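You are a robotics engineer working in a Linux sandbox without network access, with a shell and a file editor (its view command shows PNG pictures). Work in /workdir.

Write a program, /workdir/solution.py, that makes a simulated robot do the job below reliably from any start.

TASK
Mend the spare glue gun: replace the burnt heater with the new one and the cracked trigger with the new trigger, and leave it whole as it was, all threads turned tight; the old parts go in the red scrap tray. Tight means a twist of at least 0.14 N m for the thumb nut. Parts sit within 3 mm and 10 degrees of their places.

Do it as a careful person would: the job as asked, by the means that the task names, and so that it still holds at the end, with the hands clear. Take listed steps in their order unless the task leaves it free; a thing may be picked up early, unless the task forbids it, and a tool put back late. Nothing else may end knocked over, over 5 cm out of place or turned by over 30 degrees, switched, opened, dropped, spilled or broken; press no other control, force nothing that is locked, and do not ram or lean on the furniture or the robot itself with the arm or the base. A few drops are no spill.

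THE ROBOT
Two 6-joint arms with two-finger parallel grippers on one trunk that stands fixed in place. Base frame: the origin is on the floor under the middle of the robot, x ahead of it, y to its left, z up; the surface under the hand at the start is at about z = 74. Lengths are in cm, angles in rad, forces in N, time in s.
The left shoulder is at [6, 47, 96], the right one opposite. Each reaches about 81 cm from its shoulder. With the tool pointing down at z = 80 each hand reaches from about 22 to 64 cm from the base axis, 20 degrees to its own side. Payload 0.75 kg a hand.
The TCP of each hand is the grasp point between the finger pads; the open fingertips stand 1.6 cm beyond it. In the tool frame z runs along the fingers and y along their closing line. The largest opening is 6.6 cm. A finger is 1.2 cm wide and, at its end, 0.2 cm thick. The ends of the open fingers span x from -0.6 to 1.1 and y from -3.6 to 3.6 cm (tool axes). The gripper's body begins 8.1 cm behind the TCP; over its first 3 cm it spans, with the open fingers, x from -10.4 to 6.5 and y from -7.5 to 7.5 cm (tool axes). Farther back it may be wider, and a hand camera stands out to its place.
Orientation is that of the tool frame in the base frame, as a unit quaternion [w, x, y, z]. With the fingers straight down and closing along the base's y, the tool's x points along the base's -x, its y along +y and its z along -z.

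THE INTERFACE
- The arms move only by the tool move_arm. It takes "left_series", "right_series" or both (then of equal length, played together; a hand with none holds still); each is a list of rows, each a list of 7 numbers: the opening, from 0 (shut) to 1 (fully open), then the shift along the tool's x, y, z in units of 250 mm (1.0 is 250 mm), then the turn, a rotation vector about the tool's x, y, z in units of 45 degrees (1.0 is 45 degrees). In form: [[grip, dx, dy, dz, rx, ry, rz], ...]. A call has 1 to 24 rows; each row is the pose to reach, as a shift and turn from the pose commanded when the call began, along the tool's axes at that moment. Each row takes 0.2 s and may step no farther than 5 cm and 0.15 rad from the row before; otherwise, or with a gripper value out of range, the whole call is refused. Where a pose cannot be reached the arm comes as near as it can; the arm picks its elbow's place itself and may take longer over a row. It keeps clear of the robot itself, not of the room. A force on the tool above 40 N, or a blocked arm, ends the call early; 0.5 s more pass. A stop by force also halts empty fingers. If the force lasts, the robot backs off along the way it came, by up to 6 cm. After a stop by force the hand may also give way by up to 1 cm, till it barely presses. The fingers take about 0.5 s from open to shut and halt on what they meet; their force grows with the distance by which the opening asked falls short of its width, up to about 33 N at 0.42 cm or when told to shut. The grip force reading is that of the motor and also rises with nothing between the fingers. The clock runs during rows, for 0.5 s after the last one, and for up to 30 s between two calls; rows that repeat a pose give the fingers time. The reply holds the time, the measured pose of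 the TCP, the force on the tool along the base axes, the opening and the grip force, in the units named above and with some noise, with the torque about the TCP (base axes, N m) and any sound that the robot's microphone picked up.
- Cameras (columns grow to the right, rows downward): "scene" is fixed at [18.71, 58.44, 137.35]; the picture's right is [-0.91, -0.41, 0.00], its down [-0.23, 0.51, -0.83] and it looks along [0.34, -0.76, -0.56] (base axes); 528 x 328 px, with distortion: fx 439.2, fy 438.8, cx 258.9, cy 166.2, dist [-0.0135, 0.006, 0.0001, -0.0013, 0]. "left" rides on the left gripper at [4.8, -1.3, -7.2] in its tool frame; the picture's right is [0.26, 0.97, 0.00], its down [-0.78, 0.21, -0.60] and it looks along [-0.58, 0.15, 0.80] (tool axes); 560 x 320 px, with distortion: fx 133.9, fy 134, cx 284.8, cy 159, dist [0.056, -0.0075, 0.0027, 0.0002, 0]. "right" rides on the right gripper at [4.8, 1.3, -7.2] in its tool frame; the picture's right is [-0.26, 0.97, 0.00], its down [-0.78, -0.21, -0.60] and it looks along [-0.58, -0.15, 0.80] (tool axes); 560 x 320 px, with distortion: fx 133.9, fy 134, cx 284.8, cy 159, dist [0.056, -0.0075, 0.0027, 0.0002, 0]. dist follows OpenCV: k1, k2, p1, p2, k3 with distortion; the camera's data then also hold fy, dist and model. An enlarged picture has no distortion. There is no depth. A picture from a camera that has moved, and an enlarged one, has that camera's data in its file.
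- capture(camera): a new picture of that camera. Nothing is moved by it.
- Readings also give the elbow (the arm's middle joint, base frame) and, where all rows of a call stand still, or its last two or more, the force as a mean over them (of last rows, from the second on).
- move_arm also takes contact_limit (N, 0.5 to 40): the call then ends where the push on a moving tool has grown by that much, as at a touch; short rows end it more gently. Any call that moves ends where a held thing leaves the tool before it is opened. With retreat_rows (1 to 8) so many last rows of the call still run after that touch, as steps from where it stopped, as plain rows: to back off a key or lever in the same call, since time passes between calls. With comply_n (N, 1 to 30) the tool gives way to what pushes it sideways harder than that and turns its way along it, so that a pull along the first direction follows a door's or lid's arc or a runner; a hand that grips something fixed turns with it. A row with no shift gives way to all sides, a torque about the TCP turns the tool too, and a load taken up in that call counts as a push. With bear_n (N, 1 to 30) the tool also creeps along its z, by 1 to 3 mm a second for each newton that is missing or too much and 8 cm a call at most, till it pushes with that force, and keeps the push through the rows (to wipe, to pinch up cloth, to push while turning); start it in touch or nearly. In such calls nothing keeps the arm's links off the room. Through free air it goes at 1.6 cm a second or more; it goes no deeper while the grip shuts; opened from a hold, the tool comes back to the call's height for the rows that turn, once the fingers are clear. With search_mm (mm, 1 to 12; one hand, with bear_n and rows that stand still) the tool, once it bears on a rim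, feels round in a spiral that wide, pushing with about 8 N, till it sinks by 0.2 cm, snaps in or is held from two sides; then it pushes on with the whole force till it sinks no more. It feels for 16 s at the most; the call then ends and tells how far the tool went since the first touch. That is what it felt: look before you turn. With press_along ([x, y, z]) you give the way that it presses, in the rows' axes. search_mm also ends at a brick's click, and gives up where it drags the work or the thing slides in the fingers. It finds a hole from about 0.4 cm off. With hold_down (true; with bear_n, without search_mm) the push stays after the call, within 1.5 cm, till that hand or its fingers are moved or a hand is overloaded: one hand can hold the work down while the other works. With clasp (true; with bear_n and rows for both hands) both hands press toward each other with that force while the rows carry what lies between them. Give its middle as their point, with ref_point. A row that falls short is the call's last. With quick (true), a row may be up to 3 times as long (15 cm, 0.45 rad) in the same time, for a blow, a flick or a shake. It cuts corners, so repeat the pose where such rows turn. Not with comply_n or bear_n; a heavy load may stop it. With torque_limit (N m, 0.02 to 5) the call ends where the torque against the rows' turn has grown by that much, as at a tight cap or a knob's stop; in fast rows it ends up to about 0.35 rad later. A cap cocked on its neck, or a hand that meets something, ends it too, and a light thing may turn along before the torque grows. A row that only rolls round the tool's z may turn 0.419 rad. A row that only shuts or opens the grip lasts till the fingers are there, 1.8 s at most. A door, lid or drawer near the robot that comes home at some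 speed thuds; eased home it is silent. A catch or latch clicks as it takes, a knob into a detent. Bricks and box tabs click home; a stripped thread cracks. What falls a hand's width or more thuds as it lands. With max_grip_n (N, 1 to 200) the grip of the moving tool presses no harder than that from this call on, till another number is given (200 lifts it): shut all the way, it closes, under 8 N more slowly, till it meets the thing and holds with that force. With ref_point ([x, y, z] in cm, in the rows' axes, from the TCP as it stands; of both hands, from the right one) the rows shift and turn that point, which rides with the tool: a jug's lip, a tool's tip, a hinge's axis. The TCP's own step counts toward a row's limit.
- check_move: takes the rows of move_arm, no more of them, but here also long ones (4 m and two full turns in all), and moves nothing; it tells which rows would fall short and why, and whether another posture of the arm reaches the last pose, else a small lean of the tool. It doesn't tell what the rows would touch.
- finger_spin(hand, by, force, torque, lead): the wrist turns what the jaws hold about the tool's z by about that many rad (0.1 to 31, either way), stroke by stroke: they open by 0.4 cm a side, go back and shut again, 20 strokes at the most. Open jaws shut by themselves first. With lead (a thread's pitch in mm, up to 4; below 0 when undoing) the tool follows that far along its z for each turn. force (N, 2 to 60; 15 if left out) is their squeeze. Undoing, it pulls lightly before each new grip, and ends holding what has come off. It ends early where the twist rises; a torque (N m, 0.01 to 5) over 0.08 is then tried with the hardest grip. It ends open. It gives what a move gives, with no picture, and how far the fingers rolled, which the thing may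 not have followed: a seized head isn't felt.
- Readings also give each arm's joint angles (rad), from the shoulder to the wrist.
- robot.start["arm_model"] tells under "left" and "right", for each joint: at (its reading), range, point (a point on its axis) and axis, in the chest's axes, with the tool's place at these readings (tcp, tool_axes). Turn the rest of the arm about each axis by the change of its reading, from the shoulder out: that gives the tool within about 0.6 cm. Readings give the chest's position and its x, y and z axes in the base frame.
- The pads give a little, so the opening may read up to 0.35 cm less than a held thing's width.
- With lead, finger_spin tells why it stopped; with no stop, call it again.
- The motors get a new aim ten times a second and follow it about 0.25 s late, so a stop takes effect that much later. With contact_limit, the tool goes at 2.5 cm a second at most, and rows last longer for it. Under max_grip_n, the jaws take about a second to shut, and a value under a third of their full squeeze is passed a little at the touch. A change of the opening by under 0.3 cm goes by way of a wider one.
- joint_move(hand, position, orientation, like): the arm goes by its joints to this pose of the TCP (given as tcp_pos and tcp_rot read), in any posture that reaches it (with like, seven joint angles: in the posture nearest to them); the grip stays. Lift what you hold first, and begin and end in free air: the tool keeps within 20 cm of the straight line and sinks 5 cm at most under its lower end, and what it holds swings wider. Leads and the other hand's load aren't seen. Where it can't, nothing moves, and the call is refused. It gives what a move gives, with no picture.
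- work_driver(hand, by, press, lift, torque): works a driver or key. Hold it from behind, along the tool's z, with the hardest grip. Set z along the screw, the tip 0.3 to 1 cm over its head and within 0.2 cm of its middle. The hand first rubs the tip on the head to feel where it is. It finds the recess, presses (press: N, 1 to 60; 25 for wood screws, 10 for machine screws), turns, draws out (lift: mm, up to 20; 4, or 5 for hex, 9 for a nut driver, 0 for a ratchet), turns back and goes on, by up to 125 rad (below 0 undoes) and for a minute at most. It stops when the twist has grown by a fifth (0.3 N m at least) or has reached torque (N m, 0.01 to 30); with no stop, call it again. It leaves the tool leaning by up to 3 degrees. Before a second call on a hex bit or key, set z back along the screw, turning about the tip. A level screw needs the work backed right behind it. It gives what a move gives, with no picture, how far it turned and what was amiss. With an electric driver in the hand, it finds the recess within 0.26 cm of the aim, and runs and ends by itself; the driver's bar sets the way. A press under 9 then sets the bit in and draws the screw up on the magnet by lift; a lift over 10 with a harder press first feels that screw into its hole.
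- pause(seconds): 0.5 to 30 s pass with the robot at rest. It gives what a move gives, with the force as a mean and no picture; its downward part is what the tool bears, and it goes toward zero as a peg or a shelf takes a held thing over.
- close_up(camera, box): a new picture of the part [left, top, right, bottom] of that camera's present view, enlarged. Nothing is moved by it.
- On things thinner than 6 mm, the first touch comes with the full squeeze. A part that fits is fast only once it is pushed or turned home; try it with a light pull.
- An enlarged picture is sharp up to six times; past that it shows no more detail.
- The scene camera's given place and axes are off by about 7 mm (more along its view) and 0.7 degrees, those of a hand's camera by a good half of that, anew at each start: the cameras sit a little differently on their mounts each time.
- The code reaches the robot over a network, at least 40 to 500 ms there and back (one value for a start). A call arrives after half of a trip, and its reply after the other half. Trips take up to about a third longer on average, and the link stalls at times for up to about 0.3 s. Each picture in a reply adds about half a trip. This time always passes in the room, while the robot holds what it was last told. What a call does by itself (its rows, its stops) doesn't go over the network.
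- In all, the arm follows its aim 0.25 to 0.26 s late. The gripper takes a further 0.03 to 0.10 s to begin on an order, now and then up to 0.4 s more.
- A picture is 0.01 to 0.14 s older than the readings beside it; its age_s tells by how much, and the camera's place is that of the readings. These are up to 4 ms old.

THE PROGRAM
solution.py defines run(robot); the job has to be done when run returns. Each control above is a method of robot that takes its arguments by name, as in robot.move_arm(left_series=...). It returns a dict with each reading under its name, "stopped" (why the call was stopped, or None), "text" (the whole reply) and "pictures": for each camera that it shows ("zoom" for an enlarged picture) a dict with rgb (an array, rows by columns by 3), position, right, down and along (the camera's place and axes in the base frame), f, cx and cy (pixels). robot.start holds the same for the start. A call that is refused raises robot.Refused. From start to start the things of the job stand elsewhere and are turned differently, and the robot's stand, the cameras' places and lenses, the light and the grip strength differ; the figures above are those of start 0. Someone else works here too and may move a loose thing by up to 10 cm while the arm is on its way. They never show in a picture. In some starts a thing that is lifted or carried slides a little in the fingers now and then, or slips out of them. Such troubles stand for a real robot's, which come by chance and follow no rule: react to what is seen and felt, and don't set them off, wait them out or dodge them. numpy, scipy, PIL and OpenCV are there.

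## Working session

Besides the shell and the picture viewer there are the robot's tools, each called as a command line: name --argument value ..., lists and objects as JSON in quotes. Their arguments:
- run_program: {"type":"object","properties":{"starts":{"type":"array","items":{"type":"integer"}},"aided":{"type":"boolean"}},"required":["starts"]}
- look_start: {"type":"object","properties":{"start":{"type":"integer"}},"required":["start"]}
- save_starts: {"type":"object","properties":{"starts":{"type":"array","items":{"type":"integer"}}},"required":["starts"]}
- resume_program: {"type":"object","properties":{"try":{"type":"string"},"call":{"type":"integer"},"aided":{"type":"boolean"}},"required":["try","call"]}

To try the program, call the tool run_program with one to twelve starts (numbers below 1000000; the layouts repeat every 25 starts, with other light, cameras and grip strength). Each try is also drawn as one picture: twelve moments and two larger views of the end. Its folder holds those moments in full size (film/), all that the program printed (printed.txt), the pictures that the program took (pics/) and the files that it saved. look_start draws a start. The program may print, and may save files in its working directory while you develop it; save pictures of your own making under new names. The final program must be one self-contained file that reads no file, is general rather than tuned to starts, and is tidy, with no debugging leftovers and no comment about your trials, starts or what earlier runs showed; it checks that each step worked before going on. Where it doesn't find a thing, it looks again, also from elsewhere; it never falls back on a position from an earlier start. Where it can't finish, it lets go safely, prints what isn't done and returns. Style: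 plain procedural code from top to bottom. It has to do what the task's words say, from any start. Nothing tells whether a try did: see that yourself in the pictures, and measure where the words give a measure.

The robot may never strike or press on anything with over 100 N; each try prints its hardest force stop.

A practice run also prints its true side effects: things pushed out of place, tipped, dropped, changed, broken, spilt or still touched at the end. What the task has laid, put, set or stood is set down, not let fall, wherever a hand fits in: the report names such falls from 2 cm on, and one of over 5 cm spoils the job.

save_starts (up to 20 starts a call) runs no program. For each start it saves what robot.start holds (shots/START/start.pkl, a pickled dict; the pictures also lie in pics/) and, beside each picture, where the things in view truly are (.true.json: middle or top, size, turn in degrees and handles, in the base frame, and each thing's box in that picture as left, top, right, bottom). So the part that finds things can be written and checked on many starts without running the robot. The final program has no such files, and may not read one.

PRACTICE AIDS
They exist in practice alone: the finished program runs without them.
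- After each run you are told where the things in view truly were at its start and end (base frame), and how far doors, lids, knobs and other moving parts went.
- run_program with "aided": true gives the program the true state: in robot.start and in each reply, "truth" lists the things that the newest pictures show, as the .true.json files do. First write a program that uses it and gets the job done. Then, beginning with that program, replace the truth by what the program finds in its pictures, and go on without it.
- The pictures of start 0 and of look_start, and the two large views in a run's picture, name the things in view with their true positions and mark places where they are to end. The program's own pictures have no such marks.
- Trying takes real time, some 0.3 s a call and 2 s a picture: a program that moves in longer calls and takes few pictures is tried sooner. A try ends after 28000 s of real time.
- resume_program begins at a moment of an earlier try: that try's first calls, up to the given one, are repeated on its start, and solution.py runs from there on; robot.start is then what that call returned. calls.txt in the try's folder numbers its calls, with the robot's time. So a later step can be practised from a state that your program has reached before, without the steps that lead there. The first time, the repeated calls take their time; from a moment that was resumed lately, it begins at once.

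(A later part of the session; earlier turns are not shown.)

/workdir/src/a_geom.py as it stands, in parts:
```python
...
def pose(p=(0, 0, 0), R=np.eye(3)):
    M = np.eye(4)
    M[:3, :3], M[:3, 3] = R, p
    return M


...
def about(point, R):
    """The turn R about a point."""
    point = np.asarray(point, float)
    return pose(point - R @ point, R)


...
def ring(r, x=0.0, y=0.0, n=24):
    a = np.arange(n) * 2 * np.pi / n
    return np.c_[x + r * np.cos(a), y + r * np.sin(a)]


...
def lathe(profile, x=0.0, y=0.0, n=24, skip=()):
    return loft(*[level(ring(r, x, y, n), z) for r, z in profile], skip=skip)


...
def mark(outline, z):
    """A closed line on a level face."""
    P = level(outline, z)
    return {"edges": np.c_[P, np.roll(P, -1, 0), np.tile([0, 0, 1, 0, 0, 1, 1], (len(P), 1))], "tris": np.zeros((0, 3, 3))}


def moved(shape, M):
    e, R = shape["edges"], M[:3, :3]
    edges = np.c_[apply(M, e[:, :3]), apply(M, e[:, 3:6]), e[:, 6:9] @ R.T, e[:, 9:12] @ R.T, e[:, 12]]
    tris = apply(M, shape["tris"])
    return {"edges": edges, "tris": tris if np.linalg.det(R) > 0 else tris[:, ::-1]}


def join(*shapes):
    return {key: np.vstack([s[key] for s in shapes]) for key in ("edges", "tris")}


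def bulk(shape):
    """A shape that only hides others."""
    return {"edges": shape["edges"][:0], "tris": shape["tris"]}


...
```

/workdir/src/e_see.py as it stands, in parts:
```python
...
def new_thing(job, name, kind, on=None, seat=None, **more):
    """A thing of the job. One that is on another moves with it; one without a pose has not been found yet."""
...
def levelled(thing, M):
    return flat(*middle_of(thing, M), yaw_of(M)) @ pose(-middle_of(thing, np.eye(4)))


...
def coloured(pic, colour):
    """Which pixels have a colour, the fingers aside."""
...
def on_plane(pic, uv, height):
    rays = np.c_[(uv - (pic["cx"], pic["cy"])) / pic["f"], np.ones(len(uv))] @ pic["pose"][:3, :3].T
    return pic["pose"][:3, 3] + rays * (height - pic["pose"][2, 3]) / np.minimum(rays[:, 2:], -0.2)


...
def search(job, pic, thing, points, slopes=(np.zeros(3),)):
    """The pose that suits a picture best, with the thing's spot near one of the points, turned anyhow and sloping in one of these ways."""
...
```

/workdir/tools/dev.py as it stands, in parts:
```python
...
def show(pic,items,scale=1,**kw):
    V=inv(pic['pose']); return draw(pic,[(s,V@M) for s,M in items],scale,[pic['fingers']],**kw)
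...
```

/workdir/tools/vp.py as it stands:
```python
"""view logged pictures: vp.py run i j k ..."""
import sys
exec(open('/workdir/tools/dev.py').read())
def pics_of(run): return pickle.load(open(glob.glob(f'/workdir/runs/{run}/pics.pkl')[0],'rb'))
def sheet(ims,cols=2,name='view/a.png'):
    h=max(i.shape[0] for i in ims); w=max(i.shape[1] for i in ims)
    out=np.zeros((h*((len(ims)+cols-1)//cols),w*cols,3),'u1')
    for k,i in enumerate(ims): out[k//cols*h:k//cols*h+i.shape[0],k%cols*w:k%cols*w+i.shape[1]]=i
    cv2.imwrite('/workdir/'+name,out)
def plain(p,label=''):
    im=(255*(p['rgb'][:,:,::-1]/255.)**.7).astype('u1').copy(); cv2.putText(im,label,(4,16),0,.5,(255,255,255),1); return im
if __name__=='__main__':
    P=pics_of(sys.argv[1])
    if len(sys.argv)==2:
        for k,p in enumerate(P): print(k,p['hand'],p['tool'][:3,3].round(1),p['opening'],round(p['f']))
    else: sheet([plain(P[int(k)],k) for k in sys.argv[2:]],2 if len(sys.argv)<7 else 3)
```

```bash
cd /workdir; sed -n 60,174p src/a_geom.py; cat src/b_fit.py
```

```text
def about(point, R):
    """The turn R about a point."""
    point = np.asarray(point, float)
    return pose(point - R @ point, R)


# ---------------------------------------------------------------- shapes made of edges and faces

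def ring(r, x=0.0, y=0.0, n=24):
    a = np.arange(n) * 2 * np.pi / n
    return np.c_[x + r * np.cos(a), y + r * np.sin(a)]


def arc(r, x, y, first, last, n):
    a = np.radians(np.linspace(first, last, n))
    return np.c_[x + r * np.cos(a), y + r * np.sin(a)]


def rect(x0, x1, y0, y1):
    return np.array([[x0, y0], [x1, y0], [x1, y1], [x0, y1]], float)


def level(outline, z):
    return np.c_[np.asarray(outline, float), np.full(len(outline), float(z))]


def cross2(a, b):
    return a[..., 0] * b[..., 1] - a[..., 1] * b[..., 0]


def triangles_of(outline):
    """Index triples that tile an anticlockwise outline."""
    left, out = list(range(len(outline))), []
    while len(left) > 3:
        for k in range(len(left)):
            ear = [left[k - 1], left[k], left[(k + 1) % len(left)]]
            t, rest = outline[ear], outline[[i for i in left if i not in ear]]
            inside = np.all([cross2(t[(j + 1) % 3] - t[j], rest - t[j]) > 1e-9 for j in range(3)], 0)
            if cross2(t[1] - t[0], t[2] - t[1]) >= 0 and not inside.any():
                break
        out.append(ear)
        left.pop(k)
    return out + [left]


def loft(*levels, skip=()):
    """A solid through anticlockwise outlines, lowest first. The outlines in skip give no edges.

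    An edge row holds both ends, the normals of its two faces and whether it is sharp;
    an edge that is not sharp shows only where it lies on the silhouette."""
    P = np.array(levels, float)
    Q = np.roll(P, -1, 1)
    n = P.shape[1]
    side = unit(np.cross(Q[1:] - P[:-1], P[1:] - Q[:-1]))
    faces = np.concatenate([np.tile([0, 0, -1.0], (1, n, 1)), side, np.tile([0, 0, 1.0], (1, n, 1))])
    keep = [k for k in range(len(P)) if k not in skip]
    rims = np.concatenate([P, Q, faces[:-1], faces[1:]], 2)[keep].reshape(-1, 12)
    ribs = np.concatenate([P[:-1], P[1:], np.roll(side, 1, 1), side], 2).reshape(-1, 12)
    edges = np.vstack([rims, ribs])
    edges = np.c_[edges, (edges[:, 6:9] * edges[:, 9:12]).sum(1) < 0.8]
    tris = [np.stack([P[:-1], Q[:-1], Q[1:]], 2).reshape(-1, 3, 3), np.stack([P[:-1], Q[1:], P[1:]], 2).reshape(-1, 3, 3),
            P[-1][triangles_of(P[-1, :, :2])], P[0][triangles_of(P[0, :, :2])][:, ::-1]]
    return {"edges": edges, "tris": np.vstack(tris)}


def prism(outline, z0, z1, skip=()):
    return loft(level(outline, z0), level(outline, z1), skip=skip)


def lathe(profile, x=0.0, y=0.0, n=24, skip=()):
    return loft(*[level(ring(r, x, y, n), z) for r, z in profile], skip=skip)


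def wall(line, thickness, height):
    """A wall to the left of an open line."""
    n = unit(np.diff(line, axis=0))[:, ::-1] * [-1, 1]
    a, b = np.vstack([n[:1], n]), np.vstack([n, n[-1:]])
    inner = line + thickness * (a + b) / (1 + (a * b).sum(1, keepdims=True))
    return prism(np.vstack([line, inner[::-1]]), 0, height, skip=(0,))


def mark(outline, z):
    """A closed line on a level face."""
    P = level(outline, z)
    return {"edges": np.c_[P, np.roll(P, -1, 0), np.tile([0, 0, 1, 0, 0, 1, 1], (len(P), 1))], "tris": np.zeros((0, 3, 3))}


def moved(shape, M):
    e, R = shape["edges"], M[:3, :3]
    edges = np.c_[apply(M, e[:, :3]), apply(M, e[:, 3:6]), e[:, 6:9] @ R.T, e[:, 9:12] @ R.T, e[:, 12]]
    tris = apply(M, shape["tris"])
    return {"edges": edges, "tris": tris if np.linalg.det(R) > 0 else tris[:, ::-1]}


def join(*shapes):
    return {key: np.vstack([s[key] for s in shapes]) for key in ("edges", "tris")}


def bulk(shape):
    """A shape that only hides others."""
    return {"edges": shape["edges"][:0], "tris": shape["tris"]}


def dots_on(shape, spacing):
    """Points all over a shape's faces."""
    points = []
    for a, b, c in shape["tris"]:
        n = int(max(norm(b - a), norm(c - a), norm(c - b)) / spacing) + 1
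        u, v = np.array([(i, j) for i in range(n + 1) for j in range(n + 1 - i)]).T[:, :, None] / n
        points.append(a + u * (b - a) + v * (c - a))
    points = np.vstack(points)
    points = points[np.argsort(-points[:, 2], kind="stable")]
    return points[np.unique(np.round(points / spacing), axis=0, return_index=True)[1]]


# ---------------------------------------------------------------- fitting shapes to pictures

def pixels(pic, points):
    """Where points, given in the camera's axes, lie in a picture."""
    depth = np.maximum(points[..., 2], 0.05)
    x, y = points[..., 0] / depth, points[..., 1] / depth
    if "dist" in pic:
        k1, k2, p1, p2, k3 = pic["dist"]
        r = np.minimum(x * x + y * y, 6.0)
        s = 1 + k1 * r + k2 * r * r + k3 * r ** 3
        x, y = x * s + 2 * p1 * x * y + p2 * (r + 2 * x * x), y * s + p1 * (r + 2 * y * y) + 2 * p2 * x * y
    return np.stack([pic["f"] * x + pic["cx"], pic.get("fy", pic["f"]) * y + pic["cy"]], -1)


def in_picture(pic, uv, margin=3):
    h, w = pic["rgb"].shape[:2]
    return (uv[..., 0] > margin) & (uv[..., 0] < w - 1 - margin) & (uv[..., 1] > margin) & (uv[..., 1] < h - 1 - margin)


def sample(image, uv):
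    uv = uv.astype(np.float32)
    return cv2.remap(image, uv[..., 0], uv[..., 1], cv2.INTER_LINEAR, borderMode=cv2.BORDER_REPLICATE)


def tones(pic):
    """The picture as lightness, red against green, and yellow against blue."""
    if "tones" not in pic:
        rgb = cv2.GaussianBlur(pic["rgb"].astype(np.float32), (0, 0), 0.7)
        r, g, b = np.moveaxis(np.sqrt(rgb / 255 + 0.02), 2, 0)
        pic["tones"] = np.dstack([(r + g + b) / 3, 1.5 * (r - g), 0.5 * (r + g) - b])
    return pic["tones"]


def slopes(pic, stride):
    """How the tones change to the right and downward over so many pixels."""
    if ("slopes", stride) not in pic:
        smooth = cv2.GaussianBlur(tones(pic), (0, 0), 0.45 * stride)
        pic["slopes", stride] = [cv2.Sobel(smooth, cv2.CV_32F, *d) * (0.3 * stride) for d in ((1, 0), (0, 1))]
    return pic["slopes", stride]


def hidden(points, tris, slack=0.04):
    """Which points (camera's axes) lie behind one of the triangles."""
    a, b, c = tris[:, 0], tris[:, 1], tris[:, 2]
    normal = unit(np.cross(b - a, c - a))
    offset = (normal * a).sum(1)
    front = offset < -1e-6
    a, b, c, normal, offset = a[front], b[front], c[front], normal[front], offset[front]
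    rays = points.astype(np.float32)
    covered = rays @ normal.T.astype(np.float32) < (offset - slack).astype(np.float32)
    for p, q in ((a, b), (b, c), (c, a)):
        covered &= rays @ unit(np.cross(q, p)).T.astype(np.float32) >= 0
    return covered.any(1)


def edge_samples(pic, shape, M, blockers=(), spacing=5.0):
    """The visible edge points of a shape at pose M (camera's axes), as edge numbers and shares of their lengths."""
    e = moved(shape, M)["edges"]
    middle = (e[:, :3] + e[:, 3:6]) / 2
    f1, f2 = -(e[:, 6:9] * unit(middle)).sum(1), -(e[:, 9:12] * unit(middle)).sum(1)
    shows = np.where(e[:, 12] > 0, np.maximum(f1, f2) > 0.02, f1 * f2 < 0) & (np.minimum(e[:, 2], e[:, 5]) > 0.5)
    length = np.minimum(norm(pixels(pic, e[:, :3]) - pixels(pic, e[:, 3:6]), axis=1), 1500) * shows
    count = np.diff(np.r_[0, np.round(np.cumsum(length) / spacing)]).astype(int)
    index = np.repeat(np.arange(len(e)), count)
    share = (np.arange(len(index)) - np.repeat(np.cumsum(count) - count, count) + 0.5) / count[index]
    points = e[index, :3] + share[:, None] * (e[index, 3:6] - e[index, :3])
    seen = in_picture(pic, pixels(pic, points))
    index, share, points = index[seen], share[seen], points[seen]
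    outward = unit(e[index, 6:9] + e[index, 9:12])
    seen = ~hidden(points + 0.015 * outward, np.vstack([apply(M, shape["tris"]), *blockers]))
    return index[seen], share[seen]


def edge_points(shape, index, share):
    e = shape["edges"][index]
    return e[:, :3] + share[:, None] * (e[:, 3:6] - e[:, :3]), unit(e[:, 3:6] - e[:, :3])


def edge_normals(pic, M, points, along):
    uv = pixels(pic, apply(M, points))
    tangent = unit(pixels(pic, apply(M, points + 0.01 * along)) - uv)
    return uv, tangent[:, ::-1] * [-1, 1]


def edge_strength(pic, uv, normal, reach):
    """How sharply the picture changes across each edge point, at half-pixel steps to either side."""
    steps = np.arange(-2 * reach - 4, 2 * reach + 5) / 2
    line = uv[:, None] + steps[None, :, None] * normal[:, None]
    tangent = normal[:, None, ::-1] * [1, -1]
    profile = sum(sample(tones(pic), line + k * tangent) for k in (-2, -1, 0, 1, 2)) / 5
    slope = profile[:, 4:] - profile[:, :-4]
    return norm(slope, axis=2) * in_picture(pic, line[:, 2:-2], 1), steps[2:-2]


def edge_peaks(pic, uv, normal, reach, most=4):
    """The places and weights of the strongest picture edges across each edge point."""
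    strength, steps = edge_strength(pic, uv, normal, reach)
    before, here, after = strength[:, :-2], strength[:, 1:-1], strength[:, 2:]
    peak = np.where((here > before) & (here >= after) & (before > 0) & (after > 0), here, 0)
    place = steps[1:-1] + 0.25 * (before - after) / np.minimum(before - 2 * here + after, -1e-9)
    best = np.argsort(-peak, 1)[:, :most]
    peak, place = np.take_along_axis(peak, best, 1), np.take_along_axis(place, best, 1)
    weight = np.clip((peak - 0.008) / 0.04, 0, 1)
    return np.where(weight > 0, place, 99.0), weight


def nearest_peak(place, weight, shift, width):
    """For edge points that have shifted: the miss to the likeliest peak, and its robust weight."""
    miss = place - shift[:, None]
    vote = weight * np.exp(-0.5 * (miss / width) ** 2)
    best = vote.argmax(1)
    rows = np.arange(len(best))
    return miss[rows, best], vote[rows, best]


def nudged(M, x):
    return M @ pose(x[:3], rot(x[3:]))


def slid(pic, M, points, along, span, turn):
    """The level shift and turn of the frame M (camera's axes) that lays the edge points best on picture edges, and how well."""
    centre = points.mean(0)
    scale = pic["f"] / max(apply(M, centre)[2], 1.0)
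    stride = max(round(span * scale / 9), 2)
    gx, gy = slopes(pic, stride)
    step = stride / scale
    grid = np.arange(-int(span / step), int(span / step) + 1) * step
    shifts = np.array([(x, y) for x in grid for y in grid])
    size = np.percentile(norm(points - centre, axis=1), 90)
    count = int(min(np.radians(turn) * size / step, 12))
    best = (np.eye(4), -1)
    for angle in np.arange(-count, count + 1) * np.radians(turn) / max(count, 1):
        turned = about(centre, rot([0, 0, angle]))
        uv, normal = edge_normals(pic, M, apply(turned, points), along @ turned[:3, :3].T)
        dx, dy = [(pixels(pic, apply(M @ pose(d) @ turned, points)) - uv) * 10 for d in ((0.1, 0, 0), (0, 0.1, 0))]
        at = uv + shifts[:, :1, None] * dx + shifts[:, 1:, None] * dy
        normal = normal.astype(np.float32)
        across = norm(sample(gx, at) * normal[:, :1] + sample(gy, at) * normal[:, 1:], axis=2)
        score = (across / (across + 0.08) * in_picture(pic, at)).mean(1) * (1 - 0.08 * (shifts ** 2).sum(1) / span ** 2)
        if score.max() > best[1]:
            best = (pose((*shifts[score.argmax()], 0)) @ turned, score.max())
    return best


def rough_fit(pic, shape, M, span, turn, blockers, most=250):
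    """The best pose within a level shift of span (cm) and turn (degrees) of M, and how well it suits."""
    V = inv(pic["pose"])
    points, along = edge_points(shape, *edge_samples(pic, shape, V @ M, blockers))
    if len(points) < 12:
        return M, 0.0
    every = len(points) // most + 1
    shift, score = slid(pic, V, apply(M, points[::every]), along[::every] @ M[:3, :3].T, span, turn)
    return shift @ M, score


def blockers_in(pic, others):
    return [pic["fingers"]] + [apply(inv(pic["pose"]) @ M, shape["tris"]) for shape, M in others]


def fit(pics, shape, guess, spread, span=0.0, turn=0.0, others=(), reach=9):
    """The pose of a shape that suits the pictures best, and how well (0 to 1).

    spread: how far the guess may be off along and about its own axes (cm, degrees).
    span, turn: the range of a first level search. others: (shape, pose) pairs that may hide it."""
    sigma = np.r_[spread[:3], np.radians(spread[3:])]
    views, blockers = [inv(pic["pose"]) for pic in pics], [blockers_in(pic, others) for pic in pics]
    if span:
        guess = rough_fit(pics[0], shape, guess, span, turn, blockers[0])[0]
    M = guess
    for stage, (reach, width) in enumerate(((reach, 0.4 * reach), (5, 2.0), (3, 1.2), (3, 0.9))):
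        if stage in (0, 2):
            seen = [edge_points(shape, *edge_samples(pic, shape, V @ M, b, 4.0)) for pic, V, b in zip(pics, views, blockers)]
            if sum(len(points) for points, _ in seen) < 12:
                return guess, 0.0
        rows = []
        for pic, V, (points, along) in zip(pics, views, seen):
            if len(points):
                uv, normal = edge_normals(pic, V @ M, points, along)
                rates = [((pixels(pic, apply(V @ nudged(M, d), points)) - uv) * normal).sum(1) for d in np.eye(6) * 1e-5]
                rows.append((np.array(rates).T * 1e5, *edge_peaks(pic, uv, normal, reach)))
        J, place, weight = [np.vstack(column) for column in zip(*rows)]
        back = inv(M) @ guess
        back, x = np.r_[back[:3, 3], rotvec(back)], np.zeros(6)
        for k in range(8):
            miss, vote = nearest_peak(place, weight, J @ x, width * (1.6 if k < 3 else 1))
            trust = vote / (4 * width ** 2)
            x += np.linalg.solve(J.T @ (J * trust[:, None]) + np.diag(sigma ** -2), J.T @ (trust * miss) + (back - x) / sigma ** 2)
        M = nudged(M, x)
    return M, float(vote.mean())
```

```bash
cd /workdir; cat > tools/t_under.py <<'E'
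__name__='t'; exec(open('/workdir/tools/vp.py').read())
def under(r,h,hole):
    return join(lathe([(0.99, h), (0.978, 1.14)], n=32), mark(ring(0.906, n=32), 1.18), mark(ring(0.285), 1.15), lathe([(r,0),(r,h)],skip=(1,)), moved(mark(ring(hole),0),pose(R=rot([np.pi,0,0]))))
FLIP=about((0,0,0.69),rot([np.pi,0,0]))
job={'things':[], 'floor':75.2}; job['gun']=new_thing(job,'g','body'); nut=new_thing(job,'n','nut')
P=pics_of('045_start249')
def locate_nut(p,z):
    pts=[on_plane(p,np.argwhere(l==k)[:,::-1],z+.9) for l in [cv2.connectedComponents(coloured(p,'brass'))[1]] for k in np.flatnonzero(np.bincount(l.ravel())[1:]>150)+1]
    if not pts: return None,0
    return search(job,p,nut,[q.mean(0) for q in sorted(pts,key=len)[-3:]])
ims=[]
for k,z in ((39,78.1),(40,78.1),(41,78.1),(43,75.2),(89,75.2),(93,78.1),(94,78.1),(95,78.1),(97,78.1),(98,78.1)):
    p=P[k]; M,s=locate_nut(p,z)
    if M is None: continue
    M,s=fit([p],NUT,levelled(nut,M),(.5,.5,.4,2,2,5),reach=14)
    out=[]
    for r,h,hole in ((.55,.23,.3),(.6,.23,.3),(.63,.23,.3),(.6,.3,.3),(.6,.35,.3),(.6,.3,.27)):
        S=under(r,h,hole); F,fs=fit([p],S,M@FLIP,(.5,.5,.4,2,2,5),reach=14); out.append(round(fs,2))
    print(k,M[:3,3].round(2),round(s,2),out)
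    S=under(.6,.3,.3); ims.append(show(p,[(S,fit([p],S,M@FLIP,(.5,.5,.4,2,2,5),reach=14)[0])]))
sheet(ims[:9],3)
E
python3 tools/t_under.py
```

```text
39 [49.99 -5.39 77.84] 0.68 [0.74, 0.76, 0.73, 0.8, 0.77, 0.82]
40 [50.04 -5.31 77.64] 0.73 [0.8, 0.79, 0.8, 0.77, 0.72, 0.76]
41 [50.03 -5.42 77.74] 0.78 [0.8, 0.83, 0.81, 0.83, 0.82, 0.87]
43 [ 45.36 -12.5   74.85] 0.63 [0.58, 0.69, 0.66, 0.67, 0.66, 0.73]
89 [ 45.35 -12.51  74.71] 0.64 [0.54, 0.71, 0.68, 0.7, 0.68, 0.73]
93 [50.07 -2.25 77.86] 0.64 [0.71, 0.69, 0.64, 0.78, 0.69, 0.79]
94 [50.18 -2.29 77.82] 0.65 [0.77, 0.79, 0.78, 0.8, 0.76, 0.82]
95 [50.17 -2.24 77.67] 0.7 [0.78, 0.74, 0.74, 0.75, 0.73, 0.77]
97 [50.14 -2.3  77.85] 0.67 [0.77, 0.79, 0.79, 0.81, 0.78, 0.82]
98 [50.16 -2.21 77.73] 0.72 [0.8, 0.76, 0.75, 0.74, 0.7, 0.75]
```

View /workdir/view/a.png

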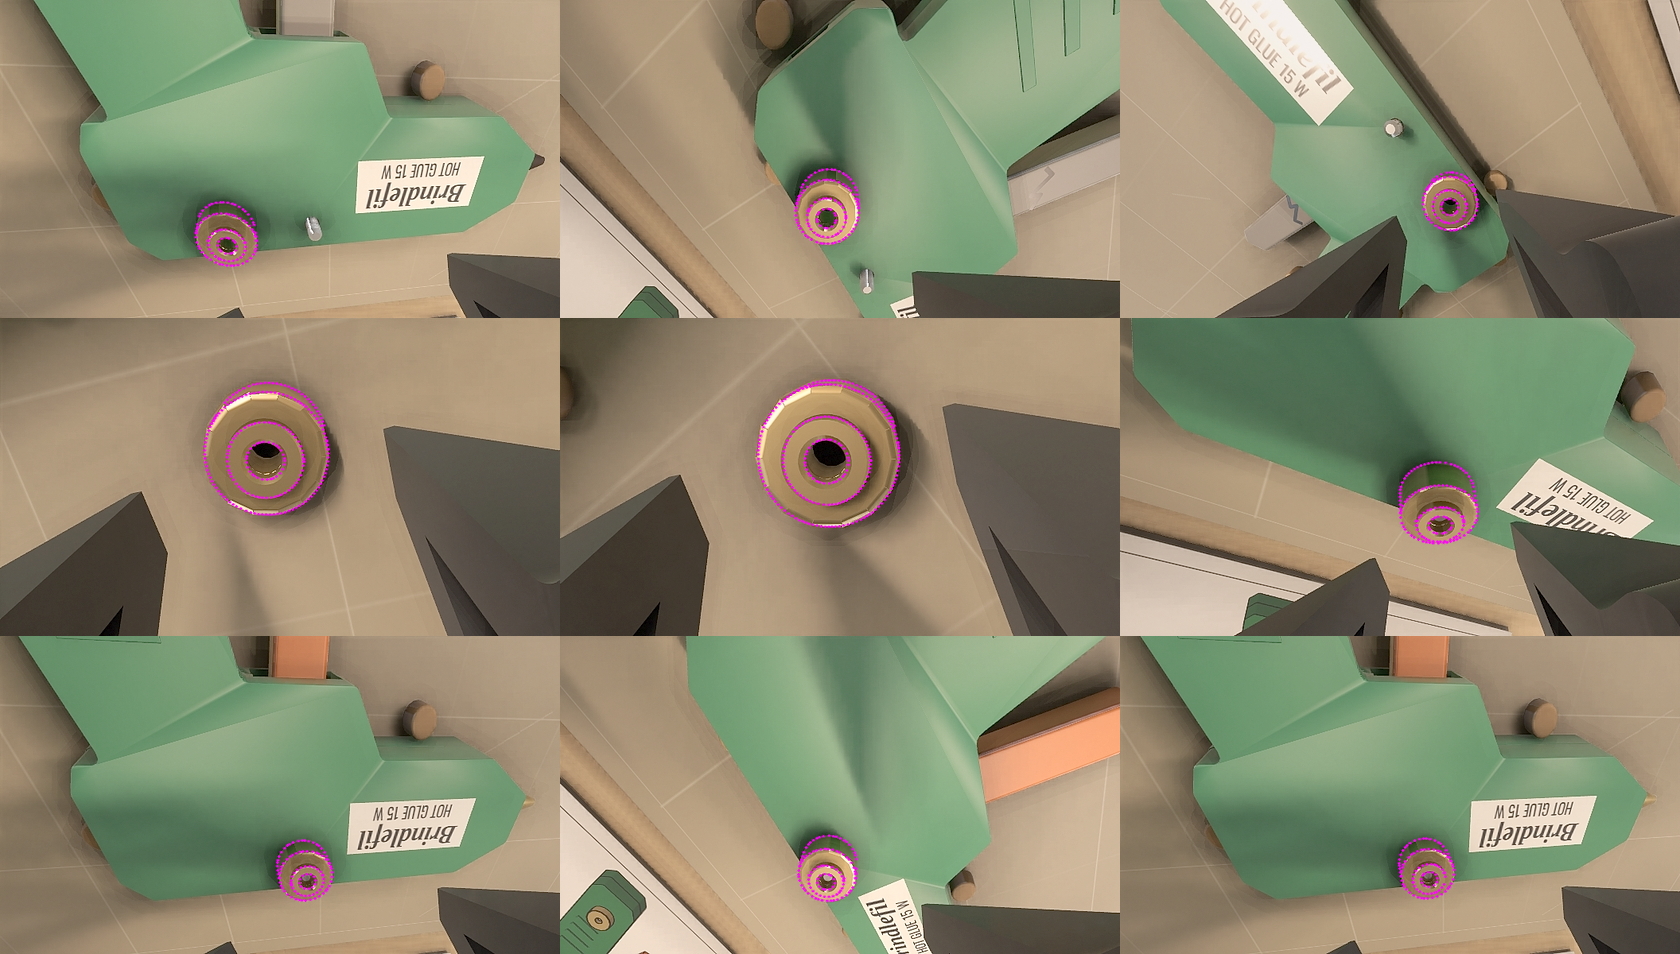

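```bash
cd /workdir; cat > tools/t_under2.py <<'E'
exec(open('/workdir/tools/t_under.py').read().split("ims=[]")[0])
UP=pose(R=rot([np.pi,0,0]))
top=join(mark(ring(0.906, n=32), 1.18), mark(ring(0.285), 1.15))
def variant(h,marks):
    return join(lathe([(0.99, h), (0.978, 1.14)], n=32), top, bulk(lathe([(0.58,0.01),(0.58,h)],n=12)), *[moved(mark(ring(r),-z),UP) for r,z in marks])
V=[variant(.23,[(.6,0),(.27,0)]),variant(.3,[(.6,0),(.27,0)]),variant(.3,[(.6,0),(.27,0),(.906,.26)]),variant(.27,[(.59,0),(.28,0),(.906,.23)])]
def both(p,M):
    out=[]
    for S in V:
        a=fit([p],S,M,ANYHOW,reach=14)[1]; b=fit([p],S,M@FLIP,ANYHOW,reach=14)[1]; out+= [a,b-a]
    return np.round(out,2)
for k,z in ((39,78.1),(40,78.1),(41,78.1),(43,75.2),(89,75.2),(94,78.1),(95,78.1),(97,78.1),(98,78.1)):
    p=P[k]; M,s=locate_nut(p,z); print('down',k,both(p,levelled(nut,M)))
import re
for run_ in ('045_start245','045_start246','045_start247','045_start248','040_start230','040_start231','040_start233','040_start239','038_start207','038_start201','038_start205'):
    try: Q=pics_of(run_)
    except Exception: continue
    t=open(f'runs/{run_}/printed.txt').read(); ck={m[1]:int(m[2]) for m in re.finditer(r'checkpoint (\d+) at call (\d+)',t)}
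    ks=[[k for k,p in enumerate(Q) if p['n']<=ck[c]][-1] for c in ('11','10') if c in ck]+[[k for k,p in enumerate(Q) if p['n']>ck[c]][0] for c in ('02',) if c in ck]
    for k in ks:
        M,s=locate_nut(Q[k],75.2)
        if M is not None and s>.35: print('up',run_,k,both(Q[k],levelled(nut,M)))
    k=[k for k,p in enumerate(Q) if p['n']<=ck['12']][-1]
    p=[p for p in Q if 11>p['tool'][2,3]-75.2-1 and p['opening']>6][:1]
    for q in p:
        M,s=locate_nut(q,78.1)
        if M is not None and s>.35: print('up far',run_,both(q,levelled(nut,M)))
E
python3 tools/t_under2.py
```

```text
down 39 [0.66 0.12 0.69 0.13 0.69 0.02 0.67 0.04]
down 40 [0.73 0.06 0.74 0.04 0.74 0.   0.74 0.04]
down 41 [0.78 0.11 0.75 0.13 0.75 0.05 0.76 0.05]
down 43 [ 0.64  0.06  0.65  0.09  0.65  0.01  0.65 -0.01]
down 89 [0.63 0.09 0.63 0.1  0.63 0.05 0.63 0.05]
down 94 [ 0.69  0.09  0.7   0.11  0.7  -0.01  0.7  -0.01]
down 95 [ 0.72  0.02  0.74  0.04  0.74 -0.01  0.74  0.02]
down 97 [ 0.69  0.08  0.71  0.1   0.71 -0.    0.7   0.01]
down 98 [0.73 0.03 0.74 0.05 0.74 0.02 0.74 0.05]
up 045_start245 44 [ 0.65 -0.08  0.67 -0.1   0.67 -0.12  0.68 -0.13]
up 045_start245 58 [ 0.69 -0.23  0.71 -0.26  0.71 -0.16  0.7  -0.16]
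up 045_start245 103 [ 0.64 -0.13  0.64 -0.16  0.64 -0.12  0.62 -0.1 ]
up far 045_start245 [ 0.74 -0.11  0.76 -0.14  0.76 -0.16  0.75 -0.15]
up 045_start246 42 [ 0.54 -0.14  0.54 -0.05  0.54 -0.16  0.54 -0.21]
up 045_start246 56 [ 0.63 -0.14  0.64 -0.16  0.64 -0.14  0.64 -0.13]
up 045_start246 99 [ 0.57 -0.07  0.57 -0.08  0.57 -0.14  0.57 -0.13]
up far 045_start246 [ 0.74 -0.11  0.76 -0.14  0.76 -0.16  0.76 -0.16]
up 045_start247 43 [ 0.57 -0.13  0.61 -0.07  0.61 -0.13  0.6  -0.17]
up 045_start247 58 [ 0.67 -0.25  0.66 -0.21  0.66 -0.14  0.67 -0.13]
up 045_start247 114 [ 0.65 -0.13  0.64 -0.13  0.64 -0.17  0.65 -0.17]
up far 045_start247 [ 0.78 -0.12  0.8  -0.15  0.8  -0.19  0.79 -0.17]
up 045_start248 43 [ 0.55 -0.13  0.56 -0.11  0.56 -0.22  0.54 -0.17]
up 045_start248 58 [ 0.65 -0.19  0.62 -0.15  0.62 -0.17  0.64 -0.18]
up 045_start248 90 [ 0.66 -0.15  0.66 -0.16  0.66 -0.17  0.66 -0.18]
up far 045_start248 [ 0.71 -0.08  0.73 -0.1   0.73 -0.16  0.73 -0.15]Traceback (most recent call last):
  File "/workdir/tools/t_under2.py", line 19, in <module>
    ks=[[k for k,p in enumerate(Q) if p['n']<=ck[c]][-1] for c in ('11','10') if c in ck]+[[k for k,p in enumerate(Q) if p['n']>ck[c]][0] for c in ('02',) if c in ck]
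                                      ~^^^^^
KeyError: 'n'
```

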